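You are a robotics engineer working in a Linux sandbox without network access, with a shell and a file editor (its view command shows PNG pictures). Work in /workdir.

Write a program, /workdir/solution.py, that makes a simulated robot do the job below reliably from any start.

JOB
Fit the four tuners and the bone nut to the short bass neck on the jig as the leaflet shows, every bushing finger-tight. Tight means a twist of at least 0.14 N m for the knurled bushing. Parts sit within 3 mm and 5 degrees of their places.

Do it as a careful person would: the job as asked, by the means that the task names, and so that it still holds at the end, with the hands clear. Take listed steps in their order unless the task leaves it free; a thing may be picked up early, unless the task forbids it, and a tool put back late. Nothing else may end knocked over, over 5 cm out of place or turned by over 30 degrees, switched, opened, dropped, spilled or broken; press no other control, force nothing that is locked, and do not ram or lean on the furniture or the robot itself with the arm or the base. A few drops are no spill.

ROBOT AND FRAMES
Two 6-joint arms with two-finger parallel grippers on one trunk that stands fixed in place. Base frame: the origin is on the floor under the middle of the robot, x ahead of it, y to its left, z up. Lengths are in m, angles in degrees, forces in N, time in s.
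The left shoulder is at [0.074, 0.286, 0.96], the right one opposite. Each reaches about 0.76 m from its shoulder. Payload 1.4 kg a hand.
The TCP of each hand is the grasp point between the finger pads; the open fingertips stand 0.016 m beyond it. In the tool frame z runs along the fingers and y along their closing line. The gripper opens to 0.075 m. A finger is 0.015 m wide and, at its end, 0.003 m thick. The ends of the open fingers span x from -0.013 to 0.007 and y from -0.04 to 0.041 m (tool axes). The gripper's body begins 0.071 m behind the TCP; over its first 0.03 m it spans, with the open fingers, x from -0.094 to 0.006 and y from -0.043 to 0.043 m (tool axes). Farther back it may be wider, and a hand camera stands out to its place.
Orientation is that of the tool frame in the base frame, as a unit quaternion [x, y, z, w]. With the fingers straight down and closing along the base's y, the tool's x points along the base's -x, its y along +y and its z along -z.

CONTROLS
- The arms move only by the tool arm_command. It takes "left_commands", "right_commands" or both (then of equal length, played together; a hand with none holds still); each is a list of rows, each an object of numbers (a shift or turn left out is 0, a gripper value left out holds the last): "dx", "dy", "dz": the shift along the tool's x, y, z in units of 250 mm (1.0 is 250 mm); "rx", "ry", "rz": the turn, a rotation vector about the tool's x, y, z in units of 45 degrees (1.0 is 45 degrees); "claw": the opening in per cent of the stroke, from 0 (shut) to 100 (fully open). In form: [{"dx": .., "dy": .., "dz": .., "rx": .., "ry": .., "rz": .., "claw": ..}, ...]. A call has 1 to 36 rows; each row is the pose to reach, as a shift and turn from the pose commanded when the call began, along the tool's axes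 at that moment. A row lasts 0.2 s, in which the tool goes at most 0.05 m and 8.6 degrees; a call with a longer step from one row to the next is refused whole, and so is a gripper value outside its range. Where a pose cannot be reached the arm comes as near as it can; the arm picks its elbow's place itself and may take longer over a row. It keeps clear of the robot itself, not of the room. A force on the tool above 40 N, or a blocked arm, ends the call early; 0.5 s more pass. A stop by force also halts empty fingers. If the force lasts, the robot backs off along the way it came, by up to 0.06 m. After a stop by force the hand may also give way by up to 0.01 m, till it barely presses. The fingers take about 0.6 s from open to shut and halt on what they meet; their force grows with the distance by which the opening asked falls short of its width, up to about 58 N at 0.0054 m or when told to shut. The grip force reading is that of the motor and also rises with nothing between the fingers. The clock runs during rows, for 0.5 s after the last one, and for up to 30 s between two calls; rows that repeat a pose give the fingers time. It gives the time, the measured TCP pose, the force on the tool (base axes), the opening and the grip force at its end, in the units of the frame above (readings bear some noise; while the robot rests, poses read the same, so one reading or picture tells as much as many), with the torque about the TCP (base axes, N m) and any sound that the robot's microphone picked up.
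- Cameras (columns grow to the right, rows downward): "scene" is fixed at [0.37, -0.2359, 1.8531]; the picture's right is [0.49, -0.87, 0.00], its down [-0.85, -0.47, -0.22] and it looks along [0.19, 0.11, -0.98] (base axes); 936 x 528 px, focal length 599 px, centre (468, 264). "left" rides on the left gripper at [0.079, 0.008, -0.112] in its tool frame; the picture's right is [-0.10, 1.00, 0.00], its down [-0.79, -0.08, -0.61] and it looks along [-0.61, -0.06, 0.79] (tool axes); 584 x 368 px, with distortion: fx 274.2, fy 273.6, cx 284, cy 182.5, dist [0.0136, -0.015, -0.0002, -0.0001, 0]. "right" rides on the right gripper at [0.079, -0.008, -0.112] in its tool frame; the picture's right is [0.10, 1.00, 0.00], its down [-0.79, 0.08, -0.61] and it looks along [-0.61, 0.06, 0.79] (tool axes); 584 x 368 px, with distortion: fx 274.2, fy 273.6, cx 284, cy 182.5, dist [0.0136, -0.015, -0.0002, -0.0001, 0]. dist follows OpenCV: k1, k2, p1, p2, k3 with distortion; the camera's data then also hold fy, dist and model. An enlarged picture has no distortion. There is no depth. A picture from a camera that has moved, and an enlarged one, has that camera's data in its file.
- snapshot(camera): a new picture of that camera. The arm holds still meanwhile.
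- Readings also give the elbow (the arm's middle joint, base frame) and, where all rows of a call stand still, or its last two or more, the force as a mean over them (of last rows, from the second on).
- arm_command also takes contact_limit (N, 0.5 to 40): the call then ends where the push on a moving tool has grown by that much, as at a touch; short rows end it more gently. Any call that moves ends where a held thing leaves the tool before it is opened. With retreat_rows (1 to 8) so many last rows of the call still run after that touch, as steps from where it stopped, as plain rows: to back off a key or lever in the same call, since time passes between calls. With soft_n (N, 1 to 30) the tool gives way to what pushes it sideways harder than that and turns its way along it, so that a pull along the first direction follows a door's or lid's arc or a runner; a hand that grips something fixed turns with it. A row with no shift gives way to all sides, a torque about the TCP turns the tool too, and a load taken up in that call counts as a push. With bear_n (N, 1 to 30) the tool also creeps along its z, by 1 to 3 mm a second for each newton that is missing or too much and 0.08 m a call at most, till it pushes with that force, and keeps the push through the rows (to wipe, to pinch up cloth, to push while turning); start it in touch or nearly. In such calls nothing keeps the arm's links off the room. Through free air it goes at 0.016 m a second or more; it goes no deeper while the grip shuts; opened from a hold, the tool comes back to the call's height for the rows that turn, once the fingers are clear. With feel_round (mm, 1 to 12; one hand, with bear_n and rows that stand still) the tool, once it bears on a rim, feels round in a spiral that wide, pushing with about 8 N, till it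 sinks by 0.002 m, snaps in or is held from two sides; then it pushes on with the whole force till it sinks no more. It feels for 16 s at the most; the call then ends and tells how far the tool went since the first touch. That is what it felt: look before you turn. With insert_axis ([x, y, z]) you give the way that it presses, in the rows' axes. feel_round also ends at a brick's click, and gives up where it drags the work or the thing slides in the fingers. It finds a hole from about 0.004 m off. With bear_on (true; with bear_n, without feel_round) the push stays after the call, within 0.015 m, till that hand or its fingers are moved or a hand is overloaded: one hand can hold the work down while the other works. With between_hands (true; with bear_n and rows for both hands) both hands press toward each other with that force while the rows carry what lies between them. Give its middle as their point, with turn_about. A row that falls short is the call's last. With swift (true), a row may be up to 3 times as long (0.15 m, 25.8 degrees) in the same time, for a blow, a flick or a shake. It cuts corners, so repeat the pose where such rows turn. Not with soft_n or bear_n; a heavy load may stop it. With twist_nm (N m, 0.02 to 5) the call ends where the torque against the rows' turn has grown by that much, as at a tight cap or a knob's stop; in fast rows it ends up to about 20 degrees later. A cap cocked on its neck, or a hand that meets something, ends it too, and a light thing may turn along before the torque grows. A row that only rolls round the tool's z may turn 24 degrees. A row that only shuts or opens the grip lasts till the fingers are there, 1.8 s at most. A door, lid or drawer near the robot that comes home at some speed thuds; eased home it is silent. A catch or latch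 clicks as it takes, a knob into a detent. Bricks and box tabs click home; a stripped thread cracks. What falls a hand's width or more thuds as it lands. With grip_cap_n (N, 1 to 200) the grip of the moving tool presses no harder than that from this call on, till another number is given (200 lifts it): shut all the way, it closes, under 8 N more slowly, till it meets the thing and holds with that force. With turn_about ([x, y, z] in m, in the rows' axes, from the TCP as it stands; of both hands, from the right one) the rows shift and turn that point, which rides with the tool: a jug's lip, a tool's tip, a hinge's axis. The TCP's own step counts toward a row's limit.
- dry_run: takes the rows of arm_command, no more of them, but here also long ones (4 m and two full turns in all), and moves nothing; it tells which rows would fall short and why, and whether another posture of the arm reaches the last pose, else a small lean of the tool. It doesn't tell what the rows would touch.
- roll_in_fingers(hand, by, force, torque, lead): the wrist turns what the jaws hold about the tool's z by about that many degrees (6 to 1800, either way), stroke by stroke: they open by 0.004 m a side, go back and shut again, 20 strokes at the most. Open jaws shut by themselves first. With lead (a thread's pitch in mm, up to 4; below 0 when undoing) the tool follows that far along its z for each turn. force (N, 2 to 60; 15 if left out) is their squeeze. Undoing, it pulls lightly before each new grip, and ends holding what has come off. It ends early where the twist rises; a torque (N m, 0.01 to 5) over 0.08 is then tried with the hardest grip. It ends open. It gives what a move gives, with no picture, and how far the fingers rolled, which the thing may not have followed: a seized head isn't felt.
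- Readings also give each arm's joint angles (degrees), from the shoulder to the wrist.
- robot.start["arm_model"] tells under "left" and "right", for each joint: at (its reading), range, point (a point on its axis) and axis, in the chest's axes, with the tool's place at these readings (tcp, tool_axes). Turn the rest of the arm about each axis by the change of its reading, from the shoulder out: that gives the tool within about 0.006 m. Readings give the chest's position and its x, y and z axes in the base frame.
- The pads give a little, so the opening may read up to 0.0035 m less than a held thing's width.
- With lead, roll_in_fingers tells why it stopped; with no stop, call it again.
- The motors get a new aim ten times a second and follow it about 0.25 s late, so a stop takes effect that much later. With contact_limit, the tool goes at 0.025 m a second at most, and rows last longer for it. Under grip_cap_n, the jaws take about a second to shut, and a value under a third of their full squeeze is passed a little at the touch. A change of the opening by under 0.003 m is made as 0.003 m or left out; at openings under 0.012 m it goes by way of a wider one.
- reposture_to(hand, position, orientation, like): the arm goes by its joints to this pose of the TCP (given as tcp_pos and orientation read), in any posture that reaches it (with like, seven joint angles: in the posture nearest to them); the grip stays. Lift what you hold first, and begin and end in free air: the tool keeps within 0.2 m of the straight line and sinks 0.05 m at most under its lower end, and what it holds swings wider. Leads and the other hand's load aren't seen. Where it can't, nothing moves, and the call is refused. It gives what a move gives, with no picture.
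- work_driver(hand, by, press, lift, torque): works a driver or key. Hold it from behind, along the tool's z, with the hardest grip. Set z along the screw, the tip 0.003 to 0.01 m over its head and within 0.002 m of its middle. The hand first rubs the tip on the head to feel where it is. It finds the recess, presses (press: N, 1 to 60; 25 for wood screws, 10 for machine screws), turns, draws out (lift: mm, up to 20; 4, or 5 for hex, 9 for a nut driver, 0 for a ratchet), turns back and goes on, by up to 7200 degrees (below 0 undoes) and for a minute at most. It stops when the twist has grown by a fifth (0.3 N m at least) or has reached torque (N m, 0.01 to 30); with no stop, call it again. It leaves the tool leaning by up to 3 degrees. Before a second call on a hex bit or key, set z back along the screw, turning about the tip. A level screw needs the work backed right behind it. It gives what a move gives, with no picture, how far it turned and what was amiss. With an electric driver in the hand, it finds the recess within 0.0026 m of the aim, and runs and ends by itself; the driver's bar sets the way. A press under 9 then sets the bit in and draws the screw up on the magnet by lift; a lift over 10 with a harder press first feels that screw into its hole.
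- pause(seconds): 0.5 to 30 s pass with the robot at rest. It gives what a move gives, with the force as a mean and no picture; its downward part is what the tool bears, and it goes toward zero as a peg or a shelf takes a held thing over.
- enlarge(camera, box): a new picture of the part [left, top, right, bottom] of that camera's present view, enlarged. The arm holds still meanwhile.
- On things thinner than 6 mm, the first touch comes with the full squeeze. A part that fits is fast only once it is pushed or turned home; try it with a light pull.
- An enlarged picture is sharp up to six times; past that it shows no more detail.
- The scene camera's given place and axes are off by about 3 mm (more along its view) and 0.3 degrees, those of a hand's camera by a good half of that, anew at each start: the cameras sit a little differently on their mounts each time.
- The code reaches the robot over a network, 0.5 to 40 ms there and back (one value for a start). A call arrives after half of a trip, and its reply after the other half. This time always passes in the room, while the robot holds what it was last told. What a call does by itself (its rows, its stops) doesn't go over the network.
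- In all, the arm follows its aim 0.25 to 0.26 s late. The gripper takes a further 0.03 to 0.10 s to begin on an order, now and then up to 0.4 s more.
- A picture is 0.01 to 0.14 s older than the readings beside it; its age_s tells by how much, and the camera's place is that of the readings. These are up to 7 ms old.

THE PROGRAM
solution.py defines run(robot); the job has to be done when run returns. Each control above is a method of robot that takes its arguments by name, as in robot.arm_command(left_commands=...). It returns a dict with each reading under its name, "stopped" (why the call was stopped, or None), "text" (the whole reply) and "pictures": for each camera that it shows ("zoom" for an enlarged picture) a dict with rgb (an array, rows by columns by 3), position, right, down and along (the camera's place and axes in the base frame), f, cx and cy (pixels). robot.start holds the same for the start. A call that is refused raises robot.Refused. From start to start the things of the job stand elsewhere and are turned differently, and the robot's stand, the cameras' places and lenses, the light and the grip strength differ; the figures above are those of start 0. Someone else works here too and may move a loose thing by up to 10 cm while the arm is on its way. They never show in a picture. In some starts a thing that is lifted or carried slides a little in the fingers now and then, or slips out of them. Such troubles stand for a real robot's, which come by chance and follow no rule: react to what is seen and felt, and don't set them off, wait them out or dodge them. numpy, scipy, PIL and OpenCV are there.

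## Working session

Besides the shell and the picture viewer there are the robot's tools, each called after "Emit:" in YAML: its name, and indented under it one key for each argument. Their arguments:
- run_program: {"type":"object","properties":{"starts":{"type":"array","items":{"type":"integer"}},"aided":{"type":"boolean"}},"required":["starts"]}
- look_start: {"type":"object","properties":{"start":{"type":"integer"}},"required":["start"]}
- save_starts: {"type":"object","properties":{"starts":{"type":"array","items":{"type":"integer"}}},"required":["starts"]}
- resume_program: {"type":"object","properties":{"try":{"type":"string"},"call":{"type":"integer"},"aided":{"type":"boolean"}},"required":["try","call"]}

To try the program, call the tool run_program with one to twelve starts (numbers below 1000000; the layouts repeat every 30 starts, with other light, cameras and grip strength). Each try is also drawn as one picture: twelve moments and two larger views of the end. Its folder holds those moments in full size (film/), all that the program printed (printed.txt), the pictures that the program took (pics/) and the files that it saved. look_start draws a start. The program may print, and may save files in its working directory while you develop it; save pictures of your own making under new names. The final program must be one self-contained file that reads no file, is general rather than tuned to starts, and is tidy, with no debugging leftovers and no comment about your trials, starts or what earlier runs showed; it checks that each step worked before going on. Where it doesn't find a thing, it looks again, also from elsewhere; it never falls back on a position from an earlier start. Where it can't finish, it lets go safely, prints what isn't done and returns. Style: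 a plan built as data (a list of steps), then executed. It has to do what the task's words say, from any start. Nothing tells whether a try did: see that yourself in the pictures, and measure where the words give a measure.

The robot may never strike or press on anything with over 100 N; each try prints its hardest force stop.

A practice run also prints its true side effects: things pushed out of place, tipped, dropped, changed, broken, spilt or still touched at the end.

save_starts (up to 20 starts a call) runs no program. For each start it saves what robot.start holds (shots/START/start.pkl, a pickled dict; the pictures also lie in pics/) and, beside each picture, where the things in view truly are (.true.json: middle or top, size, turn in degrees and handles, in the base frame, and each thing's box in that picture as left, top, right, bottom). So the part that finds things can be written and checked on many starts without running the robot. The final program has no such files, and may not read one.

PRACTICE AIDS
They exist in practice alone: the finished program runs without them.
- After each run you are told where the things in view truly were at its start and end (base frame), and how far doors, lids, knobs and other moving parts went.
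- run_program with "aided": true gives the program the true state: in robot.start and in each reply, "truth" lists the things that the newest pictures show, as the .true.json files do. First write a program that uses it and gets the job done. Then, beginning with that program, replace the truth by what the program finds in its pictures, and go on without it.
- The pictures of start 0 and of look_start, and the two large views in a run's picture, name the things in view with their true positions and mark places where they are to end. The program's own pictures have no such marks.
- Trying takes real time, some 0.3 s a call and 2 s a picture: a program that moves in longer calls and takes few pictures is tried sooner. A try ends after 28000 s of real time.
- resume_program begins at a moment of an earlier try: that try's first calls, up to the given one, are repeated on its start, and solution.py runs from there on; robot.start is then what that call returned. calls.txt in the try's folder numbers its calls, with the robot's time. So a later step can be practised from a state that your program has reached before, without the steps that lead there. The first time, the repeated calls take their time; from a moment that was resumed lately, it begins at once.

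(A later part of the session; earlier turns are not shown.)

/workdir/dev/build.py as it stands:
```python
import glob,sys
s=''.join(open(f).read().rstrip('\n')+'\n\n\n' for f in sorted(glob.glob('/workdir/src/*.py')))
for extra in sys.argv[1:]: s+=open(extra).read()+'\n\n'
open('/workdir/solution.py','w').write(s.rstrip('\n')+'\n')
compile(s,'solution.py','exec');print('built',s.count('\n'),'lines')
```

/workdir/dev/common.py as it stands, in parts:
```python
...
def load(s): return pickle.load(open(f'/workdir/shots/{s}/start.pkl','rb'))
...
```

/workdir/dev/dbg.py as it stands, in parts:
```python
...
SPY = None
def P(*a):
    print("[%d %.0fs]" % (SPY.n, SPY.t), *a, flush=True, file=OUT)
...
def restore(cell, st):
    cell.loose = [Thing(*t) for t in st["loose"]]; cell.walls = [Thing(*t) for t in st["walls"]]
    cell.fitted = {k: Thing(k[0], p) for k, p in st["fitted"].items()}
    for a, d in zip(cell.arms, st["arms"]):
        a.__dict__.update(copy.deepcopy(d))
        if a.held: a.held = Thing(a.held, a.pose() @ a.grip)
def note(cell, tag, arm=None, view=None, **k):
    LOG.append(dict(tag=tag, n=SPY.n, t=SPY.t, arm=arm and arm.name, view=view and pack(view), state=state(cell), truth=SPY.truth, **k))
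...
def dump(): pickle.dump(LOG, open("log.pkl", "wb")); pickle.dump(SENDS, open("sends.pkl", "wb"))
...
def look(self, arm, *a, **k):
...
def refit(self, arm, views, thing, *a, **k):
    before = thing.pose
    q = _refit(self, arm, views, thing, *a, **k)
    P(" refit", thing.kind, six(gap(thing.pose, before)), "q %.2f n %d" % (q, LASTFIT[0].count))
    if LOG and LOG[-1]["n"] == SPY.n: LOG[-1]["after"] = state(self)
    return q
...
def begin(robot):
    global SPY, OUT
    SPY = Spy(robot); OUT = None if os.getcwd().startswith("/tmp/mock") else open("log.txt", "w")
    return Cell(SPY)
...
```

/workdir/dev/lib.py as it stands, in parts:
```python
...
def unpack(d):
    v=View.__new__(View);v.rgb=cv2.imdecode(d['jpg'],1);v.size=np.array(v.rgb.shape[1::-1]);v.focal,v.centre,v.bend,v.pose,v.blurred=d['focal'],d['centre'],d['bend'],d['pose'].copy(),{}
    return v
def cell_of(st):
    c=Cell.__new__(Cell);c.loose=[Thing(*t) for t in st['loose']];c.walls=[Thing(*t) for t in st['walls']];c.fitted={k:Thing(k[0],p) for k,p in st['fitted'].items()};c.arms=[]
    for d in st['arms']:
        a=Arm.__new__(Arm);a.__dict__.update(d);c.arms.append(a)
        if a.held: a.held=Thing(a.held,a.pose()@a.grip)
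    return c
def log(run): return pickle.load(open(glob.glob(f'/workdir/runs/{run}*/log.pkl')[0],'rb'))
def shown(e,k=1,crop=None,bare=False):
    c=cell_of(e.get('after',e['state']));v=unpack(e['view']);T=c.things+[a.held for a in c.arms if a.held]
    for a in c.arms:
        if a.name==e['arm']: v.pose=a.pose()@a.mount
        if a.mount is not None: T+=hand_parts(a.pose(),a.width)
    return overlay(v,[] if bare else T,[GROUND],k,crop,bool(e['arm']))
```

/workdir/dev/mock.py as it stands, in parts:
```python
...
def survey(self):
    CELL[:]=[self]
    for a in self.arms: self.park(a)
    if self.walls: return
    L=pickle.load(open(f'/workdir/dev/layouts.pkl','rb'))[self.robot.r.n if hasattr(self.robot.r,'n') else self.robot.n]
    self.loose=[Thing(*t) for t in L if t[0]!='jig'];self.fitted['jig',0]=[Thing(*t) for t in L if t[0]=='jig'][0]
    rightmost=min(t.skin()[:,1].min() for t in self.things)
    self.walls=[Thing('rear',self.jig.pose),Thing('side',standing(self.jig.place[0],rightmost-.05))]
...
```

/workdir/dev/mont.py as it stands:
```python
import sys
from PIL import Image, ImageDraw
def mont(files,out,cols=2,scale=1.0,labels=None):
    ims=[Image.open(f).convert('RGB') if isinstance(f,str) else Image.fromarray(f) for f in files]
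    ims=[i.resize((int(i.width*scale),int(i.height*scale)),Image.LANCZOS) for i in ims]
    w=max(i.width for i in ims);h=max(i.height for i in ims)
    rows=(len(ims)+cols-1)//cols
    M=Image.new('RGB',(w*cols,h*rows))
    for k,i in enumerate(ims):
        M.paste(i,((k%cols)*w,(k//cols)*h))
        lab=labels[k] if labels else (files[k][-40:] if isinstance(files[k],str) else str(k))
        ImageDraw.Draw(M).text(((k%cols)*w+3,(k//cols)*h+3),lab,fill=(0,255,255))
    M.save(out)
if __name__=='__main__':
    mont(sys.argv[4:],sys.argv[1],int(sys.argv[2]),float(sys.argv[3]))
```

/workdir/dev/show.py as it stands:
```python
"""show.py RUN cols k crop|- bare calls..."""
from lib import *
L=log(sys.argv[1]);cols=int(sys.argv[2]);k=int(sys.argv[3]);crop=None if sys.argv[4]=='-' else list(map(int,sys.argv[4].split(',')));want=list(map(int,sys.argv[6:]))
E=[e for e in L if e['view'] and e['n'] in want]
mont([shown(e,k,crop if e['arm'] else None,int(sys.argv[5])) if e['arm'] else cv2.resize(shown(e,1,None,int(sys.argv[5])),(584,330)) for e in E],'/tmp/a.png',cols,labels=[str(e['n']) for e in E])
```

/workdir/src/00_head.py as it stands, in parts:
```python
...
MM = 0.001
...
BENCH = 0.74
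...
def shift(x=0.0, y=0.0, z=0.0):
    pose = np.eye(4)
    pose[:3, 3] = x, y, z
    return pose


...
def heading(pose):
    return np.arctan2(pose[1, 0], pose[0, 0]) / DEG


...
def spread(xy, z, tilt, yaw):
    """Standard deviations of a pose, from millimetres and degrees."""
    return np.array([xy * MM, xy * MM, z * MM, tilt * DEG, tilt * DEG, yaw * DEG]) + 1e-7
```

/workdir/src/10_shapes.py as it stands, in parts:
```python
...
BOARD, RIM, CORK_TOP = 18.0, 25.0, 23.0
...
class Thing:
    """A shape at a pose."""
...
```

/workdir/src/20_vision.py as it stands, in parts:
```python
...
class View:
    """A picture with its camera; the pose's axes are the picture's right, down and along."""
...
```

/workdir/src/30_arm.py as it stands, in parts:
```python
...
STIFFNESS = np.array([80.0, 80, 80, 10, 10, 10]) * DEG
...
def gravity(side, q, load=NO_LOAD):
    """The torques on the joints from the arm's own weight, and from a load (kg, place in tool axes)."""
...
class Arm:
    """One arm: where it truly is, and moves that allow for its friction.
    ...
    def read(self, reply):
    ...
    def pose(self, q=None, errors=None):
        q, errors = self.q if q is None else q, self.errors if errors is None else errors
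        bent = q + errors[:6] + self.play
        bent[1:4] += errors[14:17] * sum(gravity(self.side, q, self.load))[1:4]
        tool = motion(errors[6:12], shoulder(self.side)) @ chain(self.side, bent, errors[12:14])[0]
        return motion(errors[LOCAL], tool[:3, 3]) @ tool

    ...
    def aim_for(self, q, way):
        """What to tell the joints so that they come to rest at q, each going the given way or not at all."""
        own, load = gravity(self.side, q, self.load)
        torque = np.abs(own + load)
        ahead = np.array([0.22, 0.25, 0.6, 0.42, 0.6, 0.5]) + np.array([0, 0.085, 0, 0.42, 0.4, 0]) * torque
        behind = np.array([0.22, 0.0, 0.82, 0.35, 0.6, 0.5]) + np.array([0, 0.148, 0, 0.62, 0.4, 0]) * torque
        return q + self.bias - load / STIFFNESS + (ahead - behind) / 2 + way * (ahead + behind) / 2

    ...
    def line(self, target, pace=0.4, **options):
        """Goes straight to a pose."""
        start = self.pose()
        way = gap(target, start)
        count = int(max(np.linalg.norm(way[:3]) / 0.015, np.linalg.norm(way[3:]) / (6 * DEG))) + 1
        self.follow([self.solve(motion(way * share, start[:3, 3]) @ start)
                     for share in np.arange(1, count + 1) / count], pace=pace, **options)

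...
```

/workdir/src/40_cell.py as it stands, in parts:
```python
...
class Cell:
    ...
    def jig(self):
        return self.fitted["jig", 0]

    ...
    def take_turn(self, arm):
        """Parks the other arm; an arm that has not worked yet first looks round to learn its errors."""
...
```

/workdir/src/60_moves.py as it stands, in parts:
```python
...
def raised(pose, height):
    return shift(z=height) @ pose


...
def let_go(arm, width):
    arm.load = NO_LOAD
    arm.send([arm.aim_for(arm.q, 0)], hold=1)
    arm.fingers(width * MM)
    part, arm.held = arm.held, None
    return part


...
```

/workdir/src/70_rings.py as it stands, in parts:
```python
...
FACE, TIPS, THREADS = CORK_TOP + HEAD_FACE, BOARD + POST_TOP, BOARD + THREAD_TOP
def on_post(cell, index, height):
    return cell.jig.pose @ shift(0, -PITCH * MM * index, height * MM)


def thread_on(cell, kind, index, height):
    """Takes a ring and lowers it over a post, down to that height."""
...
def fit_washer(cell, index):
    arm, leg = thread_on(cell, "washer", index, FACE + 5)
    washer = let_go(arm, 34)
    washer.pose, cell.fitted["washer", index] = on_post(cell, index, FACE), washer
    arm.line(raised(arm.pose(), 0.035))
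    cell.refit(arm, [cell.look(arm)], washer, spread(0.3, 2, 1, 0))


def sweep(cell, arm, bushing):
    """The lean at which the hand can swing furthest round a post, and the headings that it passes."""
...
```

```bash
cd /workdir; cat > dev/e5.py <<'EOF'
def run(robot):
    cell = begin(robot)
    try:
        if os.getcwd().startswith("/tmp/mock"):
            cell.survey(); cell.take_turn(cell.arms[0])
            cell.loose = [t for t in cell.loose if t.kind not in ("tuner", "neck")]
            for i in range(4): cell.fitted["tuner", i] = Thing("tuner", cell.jig.pose @ shift(0, -.045 * i, .018))
            cell.fitted["neck", 0] = Thing("neck", cell.jig.pose @ shift(z=CORK_TOP * MM))
        else:
            e = pickle.load(open("/workdir/runs/013_start1/log.pkl", "rb"))[-1]
            restore(cell, e["state"]); SPY.n = 233
            for a in cell.arms: a.read(robot.start)
            cell.scene = View(robot.snapshot(camera="scene")["pictures"]["scene"]); SPY.n += 1
        for i in range(4):
            P("STEP washer", i); note(cell, "step"); fit_washer(cell, i)
        P("STEP bushing", 0); note(cell, "step")
        arm, leg = thread_on(cell, "bushing", 0, THREADS - 3)
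        b = let_go(arm, 32); b.pose = on_post(cell, 0, THREADS); cell.fitted["bushing", 0] = b
        arm.line(raised(arm.pose(), 0.025))
        cell.refit(arm, [cell.look(arm)], b, spread(0.3, 4, 1, 0))
        P("sweep", sweep(cell, arm, b), (b.place - [0, 0, BENCH]) / MM)
        note(cell, "step"); P("END")
    except Exception:
        traceback.print_exc()
    dump()
EOF
python dev/build.py dev/dbg.py dev/e5.py && timeout 500 python dev/mock.py 1 2>&1 | grep -v "settle\|fingers" | tail -40
```

```text
built 1574 lines
[5 13s] STEP washer 0
[5 13s] LEG washer left 434,120 y-72 l36 -> 657,416 y-12 l36 tilt 0.0 last cost 1.1 cpu 1.0
[14 30s]  press [-1.  -0.2 -4.  -0.1  0.4 -0. ] of 2.0 F [-0.2, -0.1, -0.5] part [660.4 414.9  48. ]
[17 34s] STEP washer 1
[17 34s] LEG washer left 435,72 y-72 l32 -> 658,370 y0 l32 tilt 0.0 last cost 1.0 cpu 1.0
[26 52s]  press [-1.  -0.1 -4.  -0.   0.4 -0. ] of 2.0 F [-0.2, -0.1, -0.5] part [660.4 370.   48. ]
[29 55s] STEP washer 2
[29 55s] LEG washer left 435,24 y-72 l32 -> 658,326 y-12 l32 tilt 0.0 last cost 1.0 cpu 1.1
[38 73s]  press [-1.1 -0.1 -4.  -0.   0.4 -0. ] of 2.0 F [-0.2, -0.1, -0.5] part [660.4 325.1  48. ]
[41 77s] STEP washer 3
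[41 77s] LEG washer left 434,-25 y-66 l32 -> 658,281 y-18 l32 tilt 0.0 last cost 1.0 cpu 1.1
[50 95s]  press [-1.1  0.  -4.   0.   0.4  0. ] of 2.0 F [-0.2, -0.1, -0.5] part [660.4 280.2  48. ]
[53 98s] STEP bushing 0
[53 98s] LEG bushing left 500,-98 y-0 l36 -> 657,415 y0 l36 tilt 0.0 last cost 1.1 cpu 1.0
[63 119s]  press [-1.  -0.2 -4.  -0.1  0.4  0. ] of 2.0 F [-0.2, -0.1, -0.5] part [660.4 414.7  51. ]
[66 122s] sweep (np.float64(56.0), [np.int64(66), np.int64(60), np.int64(54), np.int64(48), np.int64(42), np.int64(36), np.int64(30), np.int64(24), np.int64(18), np.int64(12), np.int64(6), np.int64(0), np.int64(-6), np.int64(-12), np.int64(-18), np.int64(-24), np.int64(-30), np.int64(-36), np.int64(-42), np.int64(-48)]) [661.5 415.1  56. ]
[66 122s] END
mock 1 sim 123 s, cpu 7 s
```

Emit:
resume_program:
  try: "013_start1"
  call: 233
  aided: true

```text
start 1: the program ran to its end; ended at 314 s after 7 calls; force stops 0; side effects: washer rest is still touched; picture: runs/017_start1/film.png
truly, at the start (base frame, m): short bass neck middle [0.529, 0.241, 0.754], turned -92.0 degrees; bone nut middle [0.488, -0.161, 0.745], turned 88.0 degrees; bass tuner middle [0.425, 0.506, 0.766], turned 176.0 degrees; washer middle [0.435, 0.116, 0.756], turned -90.0 degrees; bass tuner middle [0.426, 0.393, 0.766], turned -111.0 degrees; washer middle [0.436, 0.068, 0.756], turned -90.0 degrees; bass tuner middle [0.42, 0.318, 0.766], turned -69.0 degrees; washer middle [0.436, 0.02, 0.756], turned -90.0 degrees; bass tuner middle [0.416, 0.21, 0.766], turned 90.0 degrees; washer middle [0.436, -0.028, 0.756], turned -90.0 degrees; knurled bushing middle [0.407, -0.254, 0.744], turned 35.0 degrees; knurled bushing middle [0.504, -0.098, 0.744],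 turned -122.0 degrees; knurled bushing middle [0.375, -0.091, 0.744], turned 75.0 degrees; knurled bushing middle [0.642, -0.244, 0.744], turned 43.0 degrees; washer rest middle [0.436, 0.016, 0.747], turned -90.0 degrees; valve middle [0.518, -0.445, 0.793], turned -90.0 degrees
truly, at the end (base frame, m): short bass neck middle [0.643, 0.151, 0.779], turned -90.0 degrees; bone nut middle [0.488, -0.161, 0.745], turned 88.0 degrees; bass tuner middle [0.68, 0.28, 0.784], turned -89.0 degrees; washer middle [0.454, 0.114, 0.747], turned -75.0 degrees; bass tuner middle [0.68, 0.415, 0.784], turned -89.0 degrees; washer middle [0.438, 0.066, 0.756], turned -88.0 degrees; bass tuner middle [0.68, 0.37, 0.784], turned -89.0 degrees; washer middle [0.44, 0.018, 0.756], turned -88.0 degrees; bass tuner middle [0.68, 0.325, 0.784], turned -90.0 degrees; washer middle [0.441, -0.03, 0.756], turned -87.0 degrees; knurled bushing middle [0.407, -0.254, 0.744], turned 35.0 degrees; knurled bushing middle [0.504, -0.098, 0.744], turned -122.0 degrees; knurled bushing middle [0.375, -0.091, 0.744], turned 75.0 degrees; knurled bushing middle [0.642, -0.244, 0.744], turned 43.0 degrees; washer rest middle [0.442, 0.014, 0.747], turned -87.0 degrees; tuner leaflet middle [0.86, 0.233, 0.873], turned -86.0 degrees
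Traceback (most recent call last):
  File "solution.py", line 1562, in run
    P("STEP washer", i); note(cell, "step"); fit_washer(cell, i)
                                             ~~~~~~~~~~^^^^^^^^^
  File "solution.py", line 1402, in fit_washer
    arm, leg = thread_on(cell, "washer", index, FACE + 5)
               ~~~~~~~~~^^^^^^^^^^^^^^^^^^^^^^^^^^^^^^^^^
  File "solution.py", line 1388, in thread_on
    arm, leg = fetch(cell, kind, on_post(cell, index, height))
               ~~~~~^^^^^^^^^^^^^^^^^^^^^^^^^^^^^^^^^^^^^^^^^^
  File "solution.py", line 1239, in fetch
    take(cell, leg.arm, part, leg.grip)
    ~~~~^^^^^^^^^^^^^^^^^^^^^^^^^^^^^^^
  File "solution.py", line 1533, in take
    return _take(cell, arm, part, grip)
  File "solution.py", line 1168, in take
    raise Setback(f"the fingers missed the {part.kind}")
<run_path>.Setback: the fingers missed the washer
```

```bash
cd /workdir; cat runs/017_start1/log.txt; cd dev; python show.py 017 2 2 - 0 $(grep look ../runs/017_start1/log.txt | sed 's/\[\([0-9]*\).*/\1/')
```

```text
[234 0s] STEP washer 0
[234 0s] LEG washer left 430,118 y-60 l52 -> 657,414 y-42 l52 tilt 0.0 last cost 1.4 cpu 1.0
[236 307s] look l [-0.8 -1.5 -0.6  0.1  0.3 -0.2] q 0.59 n 822 cpu 0.4
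[236 307s]  refit washer [0.4 0.1 0.  0.  0.  0. ] q 0.35 n 83
[238 309s] look l [ 0.  -0.4 -0.5 -0.  -0.2 -0. ] q 0.60 n 627 cpu 0.4
[238 309s]  refit washer [0. 0. 0. 0. 0. 0.] q 0.19 n 76
[239 311s]  settle [-0.   2.  -4.6  0.1  0.3  0.1] -> [ 1.1  1.2  0.3 -0.  -0.2 -0. ] 1 steps 
[240 314s]  fingers 0.0 -> 0.0  37 N
```

View /tmp/a.png

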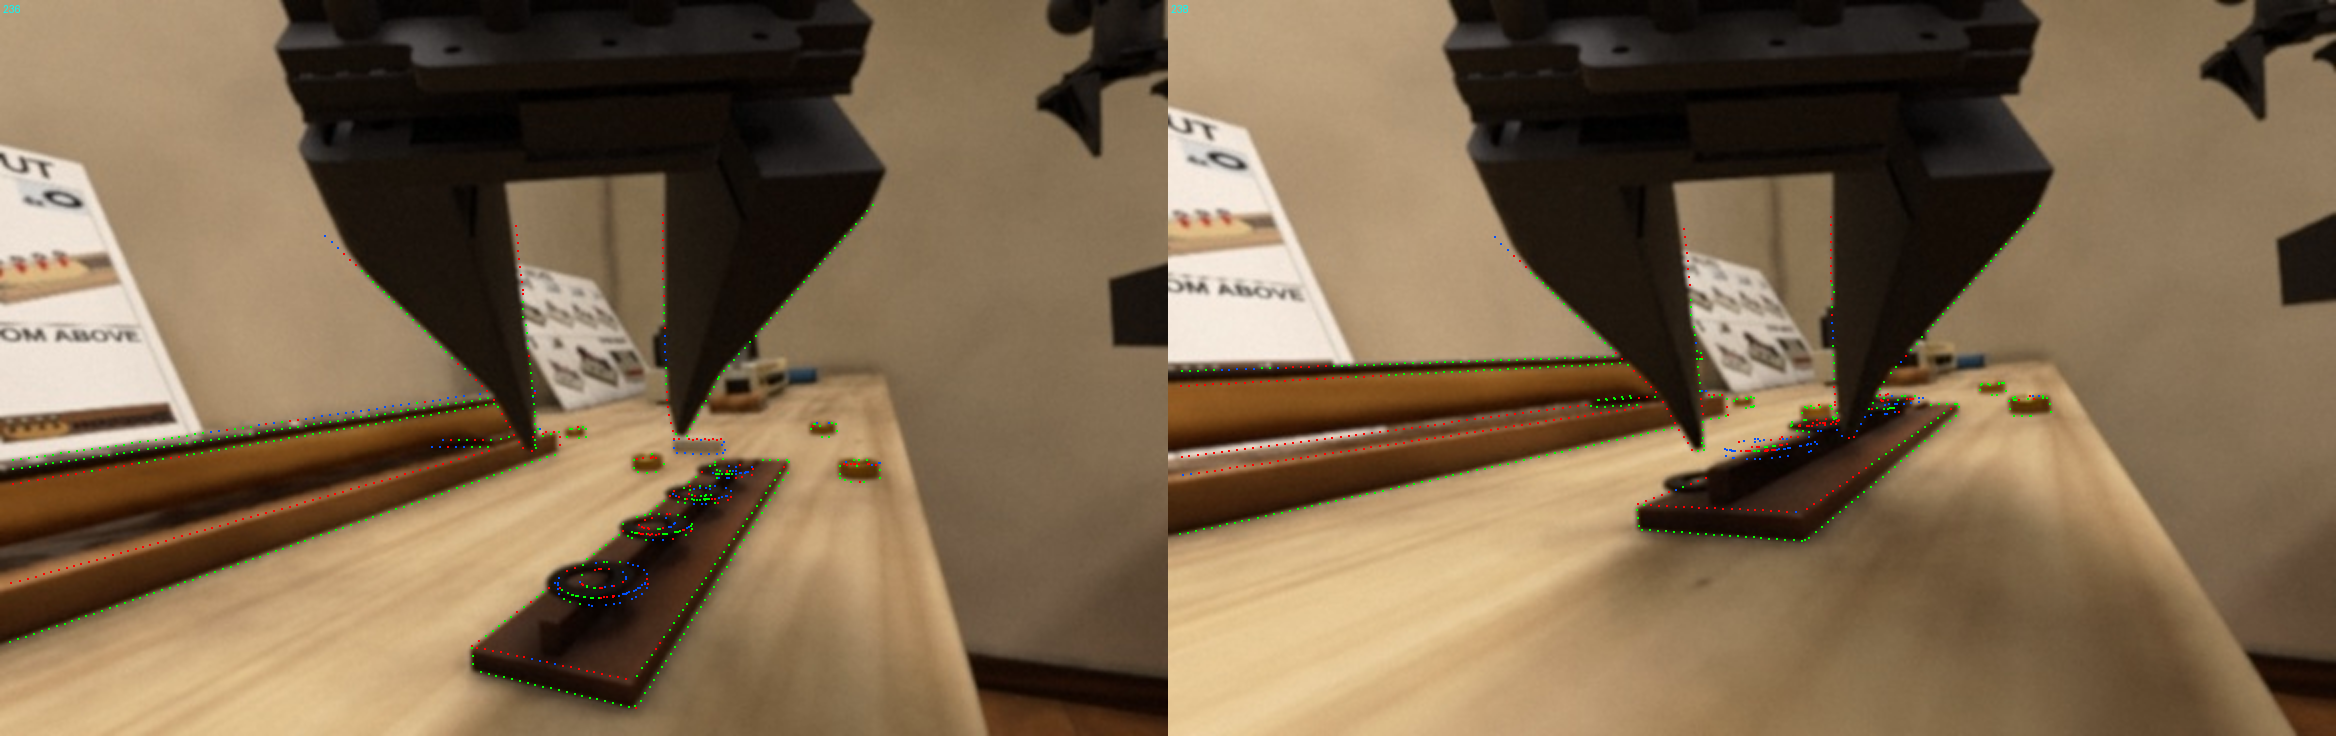

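```bash
cd /workdir/dev; cat > t24.py <<'EOF'
from lib import *
L=[e for e in log('017') if e['view']]
ims=[]
for e in L:
    for bare in (1,0):
        im=shown(e,5,[170,10,370,160] if e['n']==236 else [220,80,420,230],bare)
        ims.append((255*(im/255.)**0.6).astype(np.uint8))
mont(ims,'/tmp/a.png',2)
c=cell_of(L[0]['state'])
for t in c.things: print(t.kind,(t.place-[0,0,BENCH])/MM,heading(t.pose))
print(L[0]['truth'])
EOF
python t24.py
```

```text
rest [437.48 110.96   0.  ] 0.3554031532714337
nut [ 489.87 -165.65   -0.  ] -1.6641923433592918
bushing [ 643.68 -249.36    0.  ] -1.8191243548263116e-13
bushing [ 408.54 -258.77    0.  ] 1.047108627452937e-13
bushing [ 505.85 -102.62    0.  ] 7.950867670509524e-14
bushing [377.27 -95.89  -0.  ] -9.12458372392213e-15
washer [436.77  62.94  15.  ] 7.344789510534542e-14
washer [433.94  17.28  15.  ] -1.157322478945564e-14
washer [434.19 -30.79  15.  ] 6.945934865757748e-14
washer [433.18 111.9   15.  ] -8.432417484949476e-14
jig [661.91 409.15  -0.  ] 0.02269693664470833
tuner [661.91 409.15  18.  ] 0.02269693664470833
tuner [661.93 364.15  18.  ] 0.02269693664470833
tuner [661.94 319.15  18.  ] 0.02269693664470833
tuner [661.96 274.15  18.  ] 0.02269693664470833
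neck [662.31 408.71  20.57] -0.06768015502074544
[{'name': 'short bass neck', 'centre': [0.643, 0.151, 0.779], 'size': [0.583, 0.07, 0.029], 'yaw': -90.0, 'tilt': 0, 'foot_top_z': [0.764, 0.793]}, {'name': 'bone nut', 'centre': [0.488, -0.161, 0.745], 'size': [0.005, 0.038, 0.011], 'yaw': 88.0, 'tilt': 0, 'foot_top_z': [0.74, 0.751]}, {'name': 'bass tuner', 'centre': [0.68, 0.28, 0.784], 'size': [0.029, 0.07, 0.052], 'yaw': -89.0, 'tilt': 0, 'foot_top_z': [0.758, 0.81]}, {'name': 'washer', 'centre': [0.435, 0.116, 0.756], 'size': [0.024, 0.024, 0.002], 'yaw': -90.0, 'tilt': 0, 'foot_top_z': [0.755, 0.757]}, {'name': 'bass tuner', 'centre': [0.68, 0.415, 0.784], 'size': [0.029, 0.07, 0.052], 'yaw': -89.0, 'tilt': 0, 'foot_top_z': [0.758, 0.81]}, {'name': 'washer', 'centre': [0.436, 0.068, 0.756], 'size': [0.024, 0.024, 0.002], 'yaw': -90.0, 'tilt': 0, 'foot_top_z': [0.755, 0.757]}, {'name': 'bass tuner', 'centre': [0.68, 0.37, 0.784], 'size': [0.029, 0.07, 0.052], 'yaw': -89.0, 'tilt': 0, 'foot_top_z': [0.758, 0.81]}, {'name': 'washer', 'centre': [0.436, 0.02, 0.756], 'size': [0.024, 0.024, 0.002], 'yaw': -90.0, 'tilt': 0, 'foot_top_z': [0.755, 0.757]}, {'name': 'bass tuner', 'centre': [0.68, 0.325, 0.784], 'size': [0.029, 0.07, 0.052], 'yaw': -90.0, 'tilt': 0, 'foot_top_z': [0.758, 0.81]}, {'name': 'washer', 'centre': [0.436, -0.028, 0.756], 'size': [0.024, 0.024, 0.002], 'yaw': -90.0, 'tilt': 0, 'foot_top_z': [0.755, 0.757]}, {'name': 'knurled bushing', 'centre': [0.407, -0.254, 0.744], 'size': [0.021, 0.021, 0.009], 'yaw': 35.0, 'tilt': 0, 'foot_top_z': [0.74, 0.749]}, {'name': 'knurled bushing', 'centre': [0.504, -0.098, 0.744], 'size': [0.021, 0.021, 0.009], 'yaw': -122.0, 'tilt': 0, 'foot_top_z': [0.74, 0.749]}, {'name': 'knurled bushing', 'centre': [0.375, -0.091,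 0.744], 'size': [0.021, 0.021, 0.009], 'yaw': 75.0, 'tilt': 0, 'foot_top_z': [0.74, 0.749]}, {'name': 'knurled bushing', 'centre': [0.642, -0.244, 0.744], 'size': [0.021, 0.021, 0.009], 'yaw': 43.0, 'tilt': 0, 'foot_top_z': [0.74, 0.749]}, {'name': 'washer rest', 'centre': [0.436, 0.016, 0.747], 'size': [0.25, 0.044, 0.015], 'yaw': -90.0, 'tilt': 0, 'foot_top_z': [0.74, 0.755]}, {'name': 'tuner leaflet', 'centre': [0.86, 0.233, 0.873], 'size': [0.42, 0.193, 0.265], 'yaw': -86.0, 'tilt': 0, 'foot_top_z': [0.74, 1.005]}]
```

View /tmp/a.png

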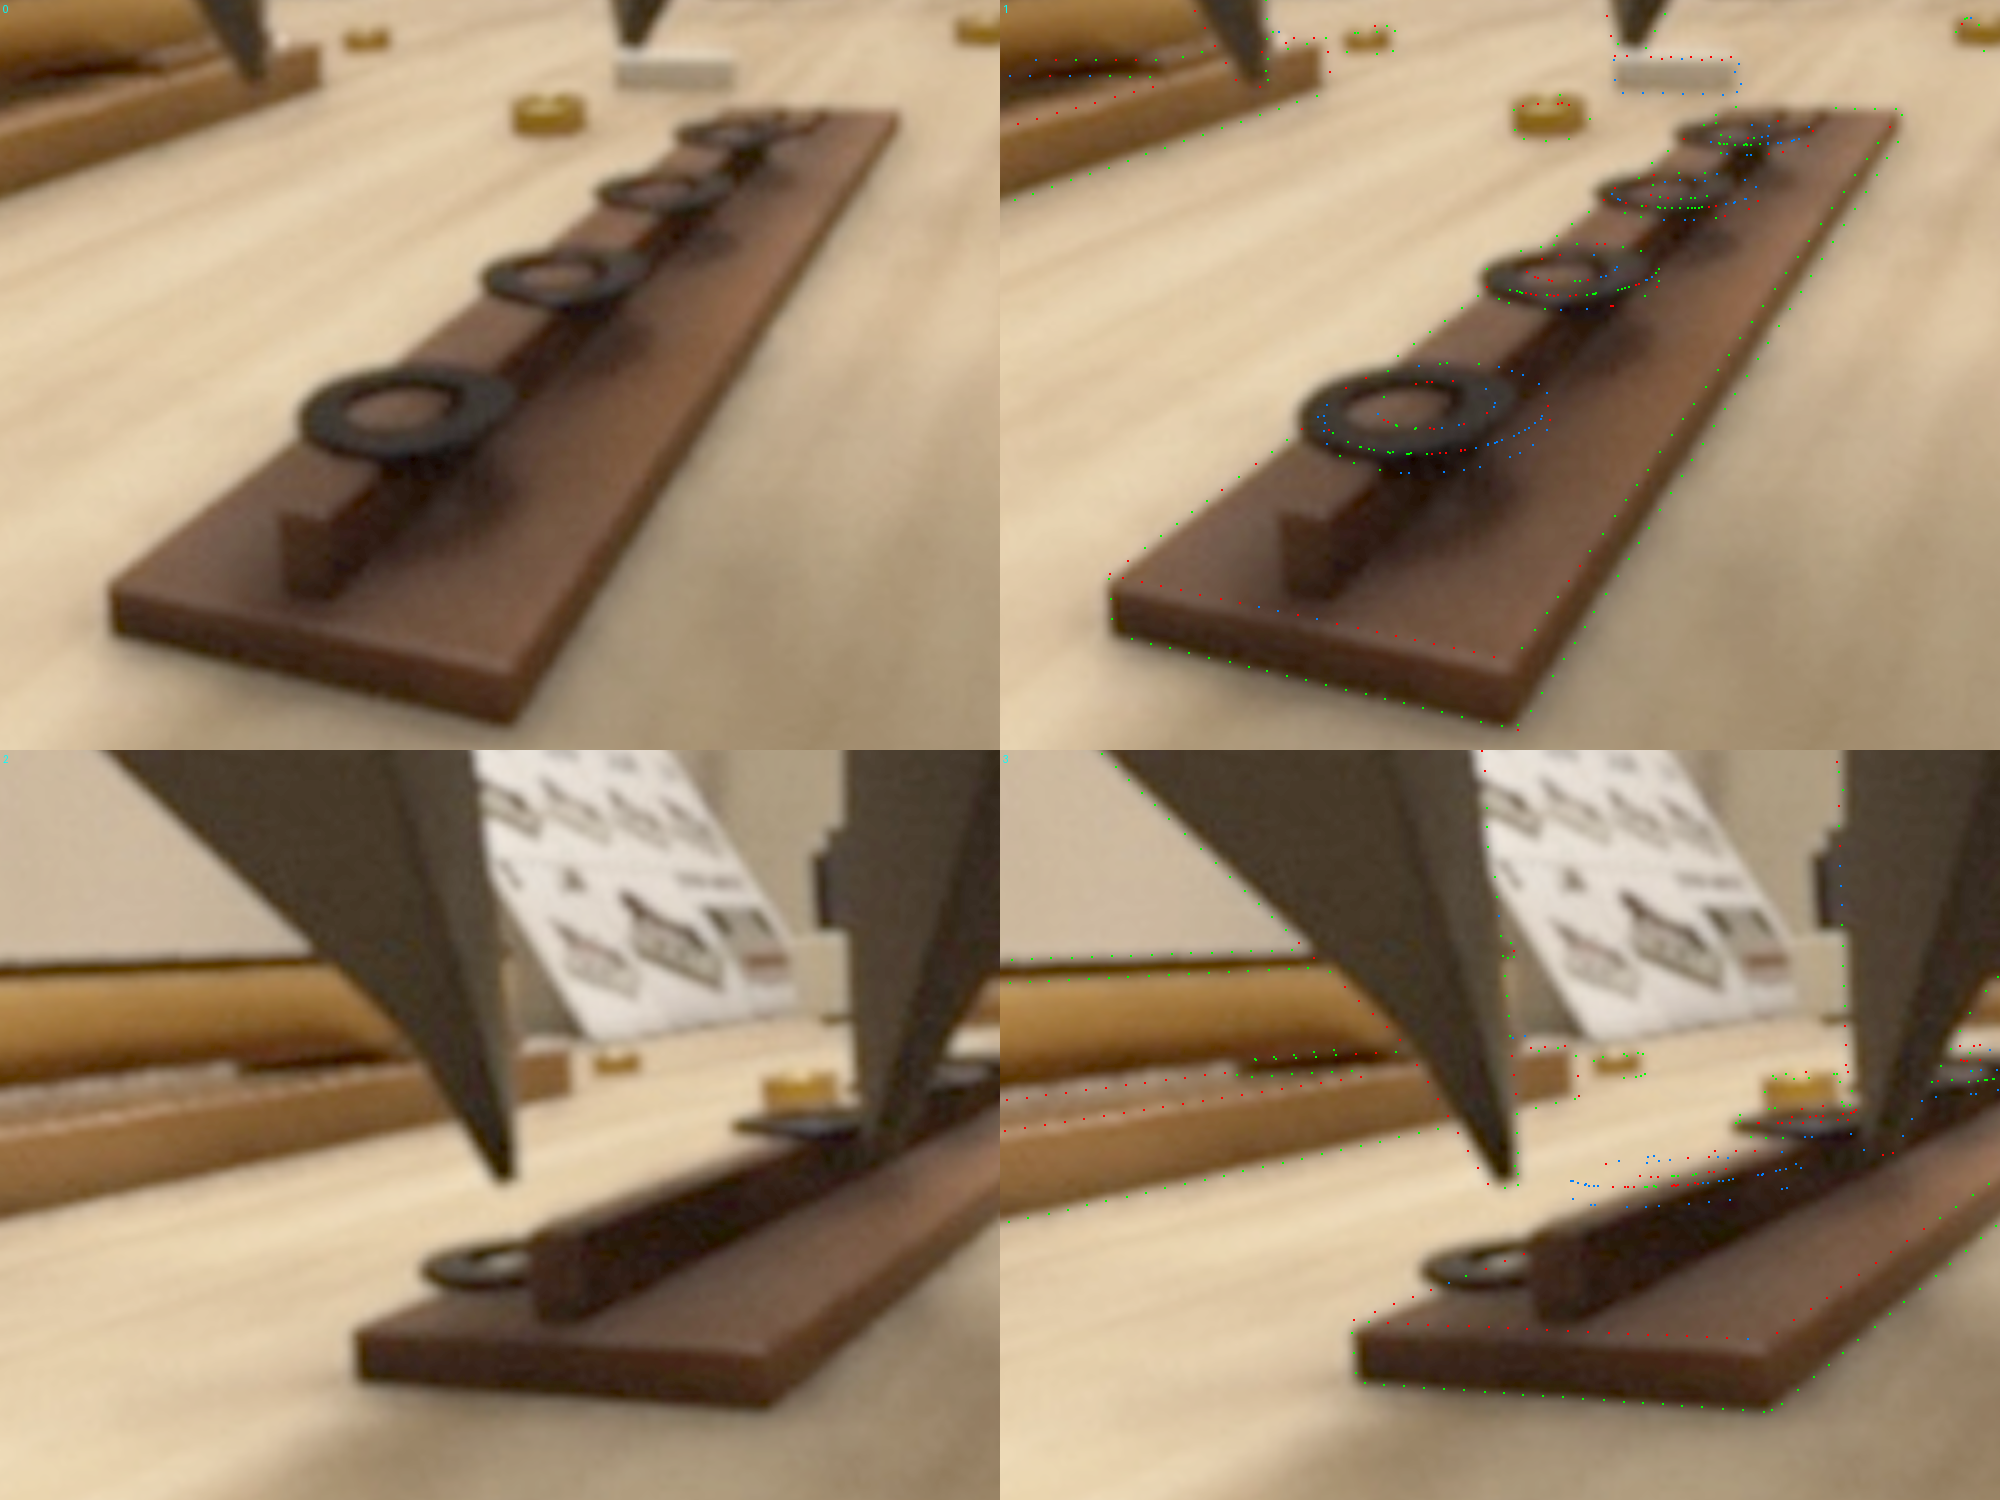

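```bash
cd /workdir/dev; cat t19.py; ls /workdir/runs/009_start1 /workdir/runs/009_start1/pics | head -30; cat > t25.py <<'EOF'
from lib import *
L=[e for e in log('017') if e['view']]
v=unpack(L[0]['view']);im=v.rgb[::-1,::-1][208:358,214:414].astype(float)
for n,(x,y) in dict(washer=(66,83),washer2=(93,78),hole=(80,82),base=(40,115),base2=(120,90),ridge=(62,100),shadow=(90,100),side=(70,105),bench=(20,40)).items(): print(n,im[y-1:y+2,x-1:x+2].mean((0,1)))
ims=[]
def g(a,lo,hi): return cv2.resize(np.repeat((np.clip((a-lo)/(hi-lo),0,1)*255).astype(np.uint8)[...,None],3,2),None,fx=4,fy=4,interpolation=cv2.INTER_CUBIC)
ims=[g(im[...,0],20,90),g(im[...,0]-im[...,2],0,60),g((im[...,0]-im[...,1])/(im.sum(2)+20),0,.2),g(im[...,0]-1.2*im[...,1],-10,25)]
mont(ims,'/tmp/a.png',2)
EOF
python t25.py
```

```text
from t15 import *
class R: start=pickle.load(open('../shots/0/start.pkl','rb'))
for s in (0,1,2,3,4,5,6,7,8,10,11,14):
    c=Cell(R);v=mosaic(pickle.load(open(f'../runs/009_start{s}/tiles.pkl','rb')));c.panorama=lambda:v;c.park=lambda a:None
    t0=time.time();c.survey();TR=from_truth(truth(s))
    print(s,'%.0fs'%(time.time()-t0),len(c.things),[(t.kind,t.place) for t in c.loose if min([np.linalg.norm(t.place-o.place) for o in TR if o.kind==t.kind]+[9])>.015],[o.kind for o in TR if min([np.linalg.norm(t.place-o.place) for t in c.loose if o.kind==t.kind]+[9])>.015])
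/workdir/runs/009_start1:
calls.txt
film
film.png
pics
printed.txt
solution.py
tiles.pkl

/workdir/runs/009_start1/pics:
000_left.json
000_left.png
000_right.json
000_right.png
000_scene.json
000_scene.png
003_zoom.json
003_zoom.png
004_zoom.json
004_zoom.png
005_zoom.json
005_zoom.png
006_zoom.json
006_zoom.png
007_zoom.json
007_zoom.png
008_zoom.json
008_zoom.png
009_zoom.json
009_zoom.png
washer [26.56 22.67 18.  ]
washer2 [21.11 16.78 13.89]
hole [63.   42.   28.89]
base [68.67 45.   32.  ]
base2 [69.44 40.89 24.33]
ridge [60.56 40.   28.44]
shadow [21.67 13.78 10.78]
side [18.89  6.89  4.22]
bench [187.33 152.33 110.33]
```

View /tmp/a.png

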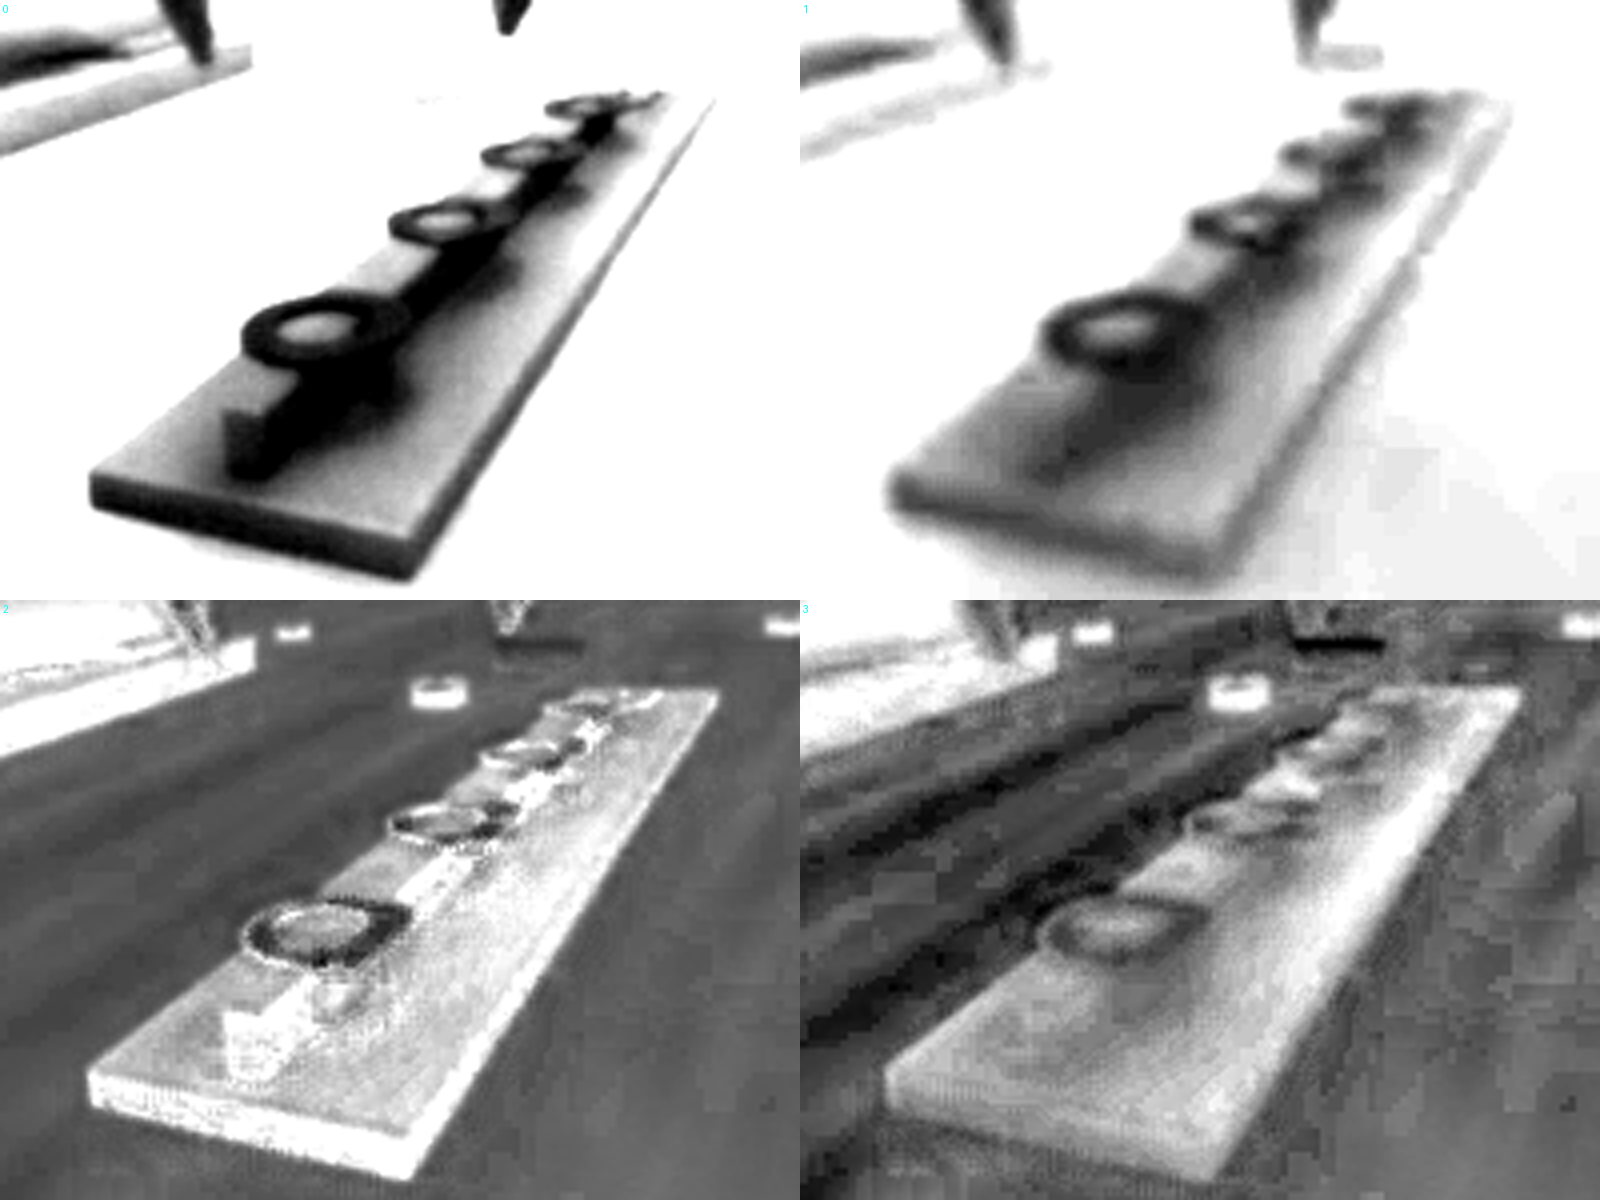

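```bash
cd /workdir/dev; cat > t26.py <<'EOF'
from lib import *
rows={j:[] for j in range(6)}
for f in sorted(glob.glob('/workdir/runs/*/sends.pkl')):
    if f.split('/')[3]<sys.argv[1]: continue
    for d in pickle.load(open(f,'rb')):
        if d['by'][0]!='step': continue
        own,load=gravity(d['side'],d['q0'],d['load']);tq=np.abs(own+load)
        aim=d['aims'][-1];base=d['bias']*0-load/STIFFNESS
        ch=aim-d['aim0']
        A=Arm.__new__(Arm);A.side=d['side'];A.load=d['load'];A.bias=np.zeros(6)
        mid=A.aim_for(d['q0'],0)-d['q0'];half=A.aim_for(d['q0'],1)-A.aim_for(d['q0'],0)
        for j in range(6):
            lead=aim[j]-d['q0'][j]-mid[j]-d['bias'][j]
            if abs(lead)>half[j]*0.9:
                s=np.sign(lead)
                rows[j].append((s*lead-half[j],s*(d['q1'][j]-d['q0'][j]),s,tq[j],half[j]))
for j in range(6):
    R=np.array(rows[j]);print('joint',j,len(R))
    for heavy in (0,1):
        r=R[(R[:,3]>(11.5 if j==1 else 6 if j==2 else 1.5))==heavy]
        if not len(r): continue
        print('  heavy' if heavy else '  light','half %.2f'%r[:,4].mean(),' '.join('%s%.2f>%.2f'%('+' if s>0 else '-',a,b) for a,b,s,_,_ in r[np.argsort(r[:,0])][:60]))
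EOF
python t26.py 010; ls ../runs/*/sends.pkl
```

```text
joint 0 2
  light half 0.22 -0.37>0.19 -0.49>0.29
joint 1 14
  light half 1.16 +0.46>0.28 +0.47>0.13 +0.63>0.28 +0.74>0.71 +0.88>0.88
  heavy half 1.86 +0.47>0.54 +0.50>0.02 +0.52>0.17 +0.58>0.57 +0.63>0.07 +0.64>1.28 +0.81>0.35 +0.82>1.23 +1.14>1.82
joint 2 0
../runs/013_start1/sends.pkl
../runs/016_start1/sends.pkl
../runs/017_start1/sends.pklTraceback (most recent call last):
  File "/workdir/dev/t26.py", line 20, in <module>
    r=R[(R[:,3]>(11.5 if j==1 else 6 if j==2 else 1.5))==heavy]
         ~^^^^^
IndexError: too many indices for array: array is 1-dimensional, but 2 were indexed
```

```bash
cd /workdir/runs; for d in 009_* 012_* 013_* 016_* 017_*; do echo $d $(stat -c %y $d/solution.py | cut -c12-19) $(stat -c %y $d/calls.txt | cut -c12-19) $(ls -tr --time-style=+%T -l $d/pics | awk 'NR==2{a=$6} END{print a,$6}') $(tail -1 $d/calls.txt); done; ls --time-style=+%T -l 012_*/log.pkl 009_*/tiles.pkl
```

```text
009_start0 15:02:05 00:00:00 00:00:00 00:00:00 11 3.8 s enlarge
009_start1 15:02:05 00:00:00 00:00:00 00:00:00 11 4.1 s enlarge
009_start10 15:03:10 00:00:00 00:00:00 00:00:00 11 4.1 s enlarge
009_start11 15:03:13 00:00:00 00:00:00 00:00:00 11 3.6 s enlarge
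009_start14 15:02:30 00:00:00 00:00:00 00:00:00 11 4.2 s enlarge
009_start2 15:02:06 00:00:00 00:00:00 00:00:00 11 3.5 s enlarge
009_start3 15:02:06 00:00:00 00:00:00 00:00:00 11 3.6 s enlarge
009_start4 15:02:27 00:00:00 00:00:00 00:00:00 11 4.3 s enlarge
009_start5 15:02:29 00:00:00 00:00:00 00:00:00 11 3.3 s enlarge
009_start6 15:03:13 00:00:00 00:00:00 00:00:00 11 3.3 s enlarge
009_start7 15:03:08 00:00:00 00:00:00 00:00:00 11 4.0 s enlarge
009_start8 15:02:29 00:00:00 00:00:00 00:00:00 11 3.5 s enlarge
012_start0 15:31:26 00:00:00 00:00:00 00:00:00 231 321.7 s arm_command
012_start1 15:31:25 00:00:00 00:00:00 00:00:00 173 229.2 s arm_command
013_start1 15:44:16 00:00:00 00:00:00 00:00:00 233 300.9 s arm_command
016_start1 15:55:26 00:00:00 00:00:00 00:00:00 224 286.8 s snapshot
017_start1 16:00:47 00:00:00 00:00:00 00:00:00 240 314.4 s arm_command
-rw-r--r-- 1 agent agent 13347020 15:02:15 009_start0/tiles.pkl
-rw-r--r-- 1 agent agent 13347020 15:02:15 009_start1/tiles.pkl
-rw-r--r-- 1 agent agent 13347020 15:03:23 009_start10/tiles.pkl
-rw-r--r-- 1 agent agent 13347020 15:03:26 009_start11/tiles.pkl
-rw-r--r-- 1 agent agent 13347020 15:02:48 009_start14/tiles.pkl
-rw-r--r-- 1 agent agent 13347020 15:02:15 009_start2/tiles.pkl
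-rw-r--r-- 1 agent agent 13347020 15:02:15 009_start3/tiles.pkl
-rw-r--r-- 1 agent agent 13347020 15:02:41 009_start4/tiles.pkl
-rw-r--r-- 1 agent agent 13347020 15:02:43 009_start5/tiles.pkl
-rw-r--r-- 1 agent agent 13347020 15:03:25 009_start6/tiles.pkl
-rw-r--r-- 1 agent agent 13347020 15:03:20 009_start7/tiles.pkl
-rw-r--r-- 1 agent agent 13347020 15:02:43 009_start8/tiles.pkl
-rw-r--r-- 1 agent agent  4385424 15:37:39 012_start0/log.pkl
-rw-r--r-- 1 agent agent  3669660 15:35:40 012_start1/log.pkl
```

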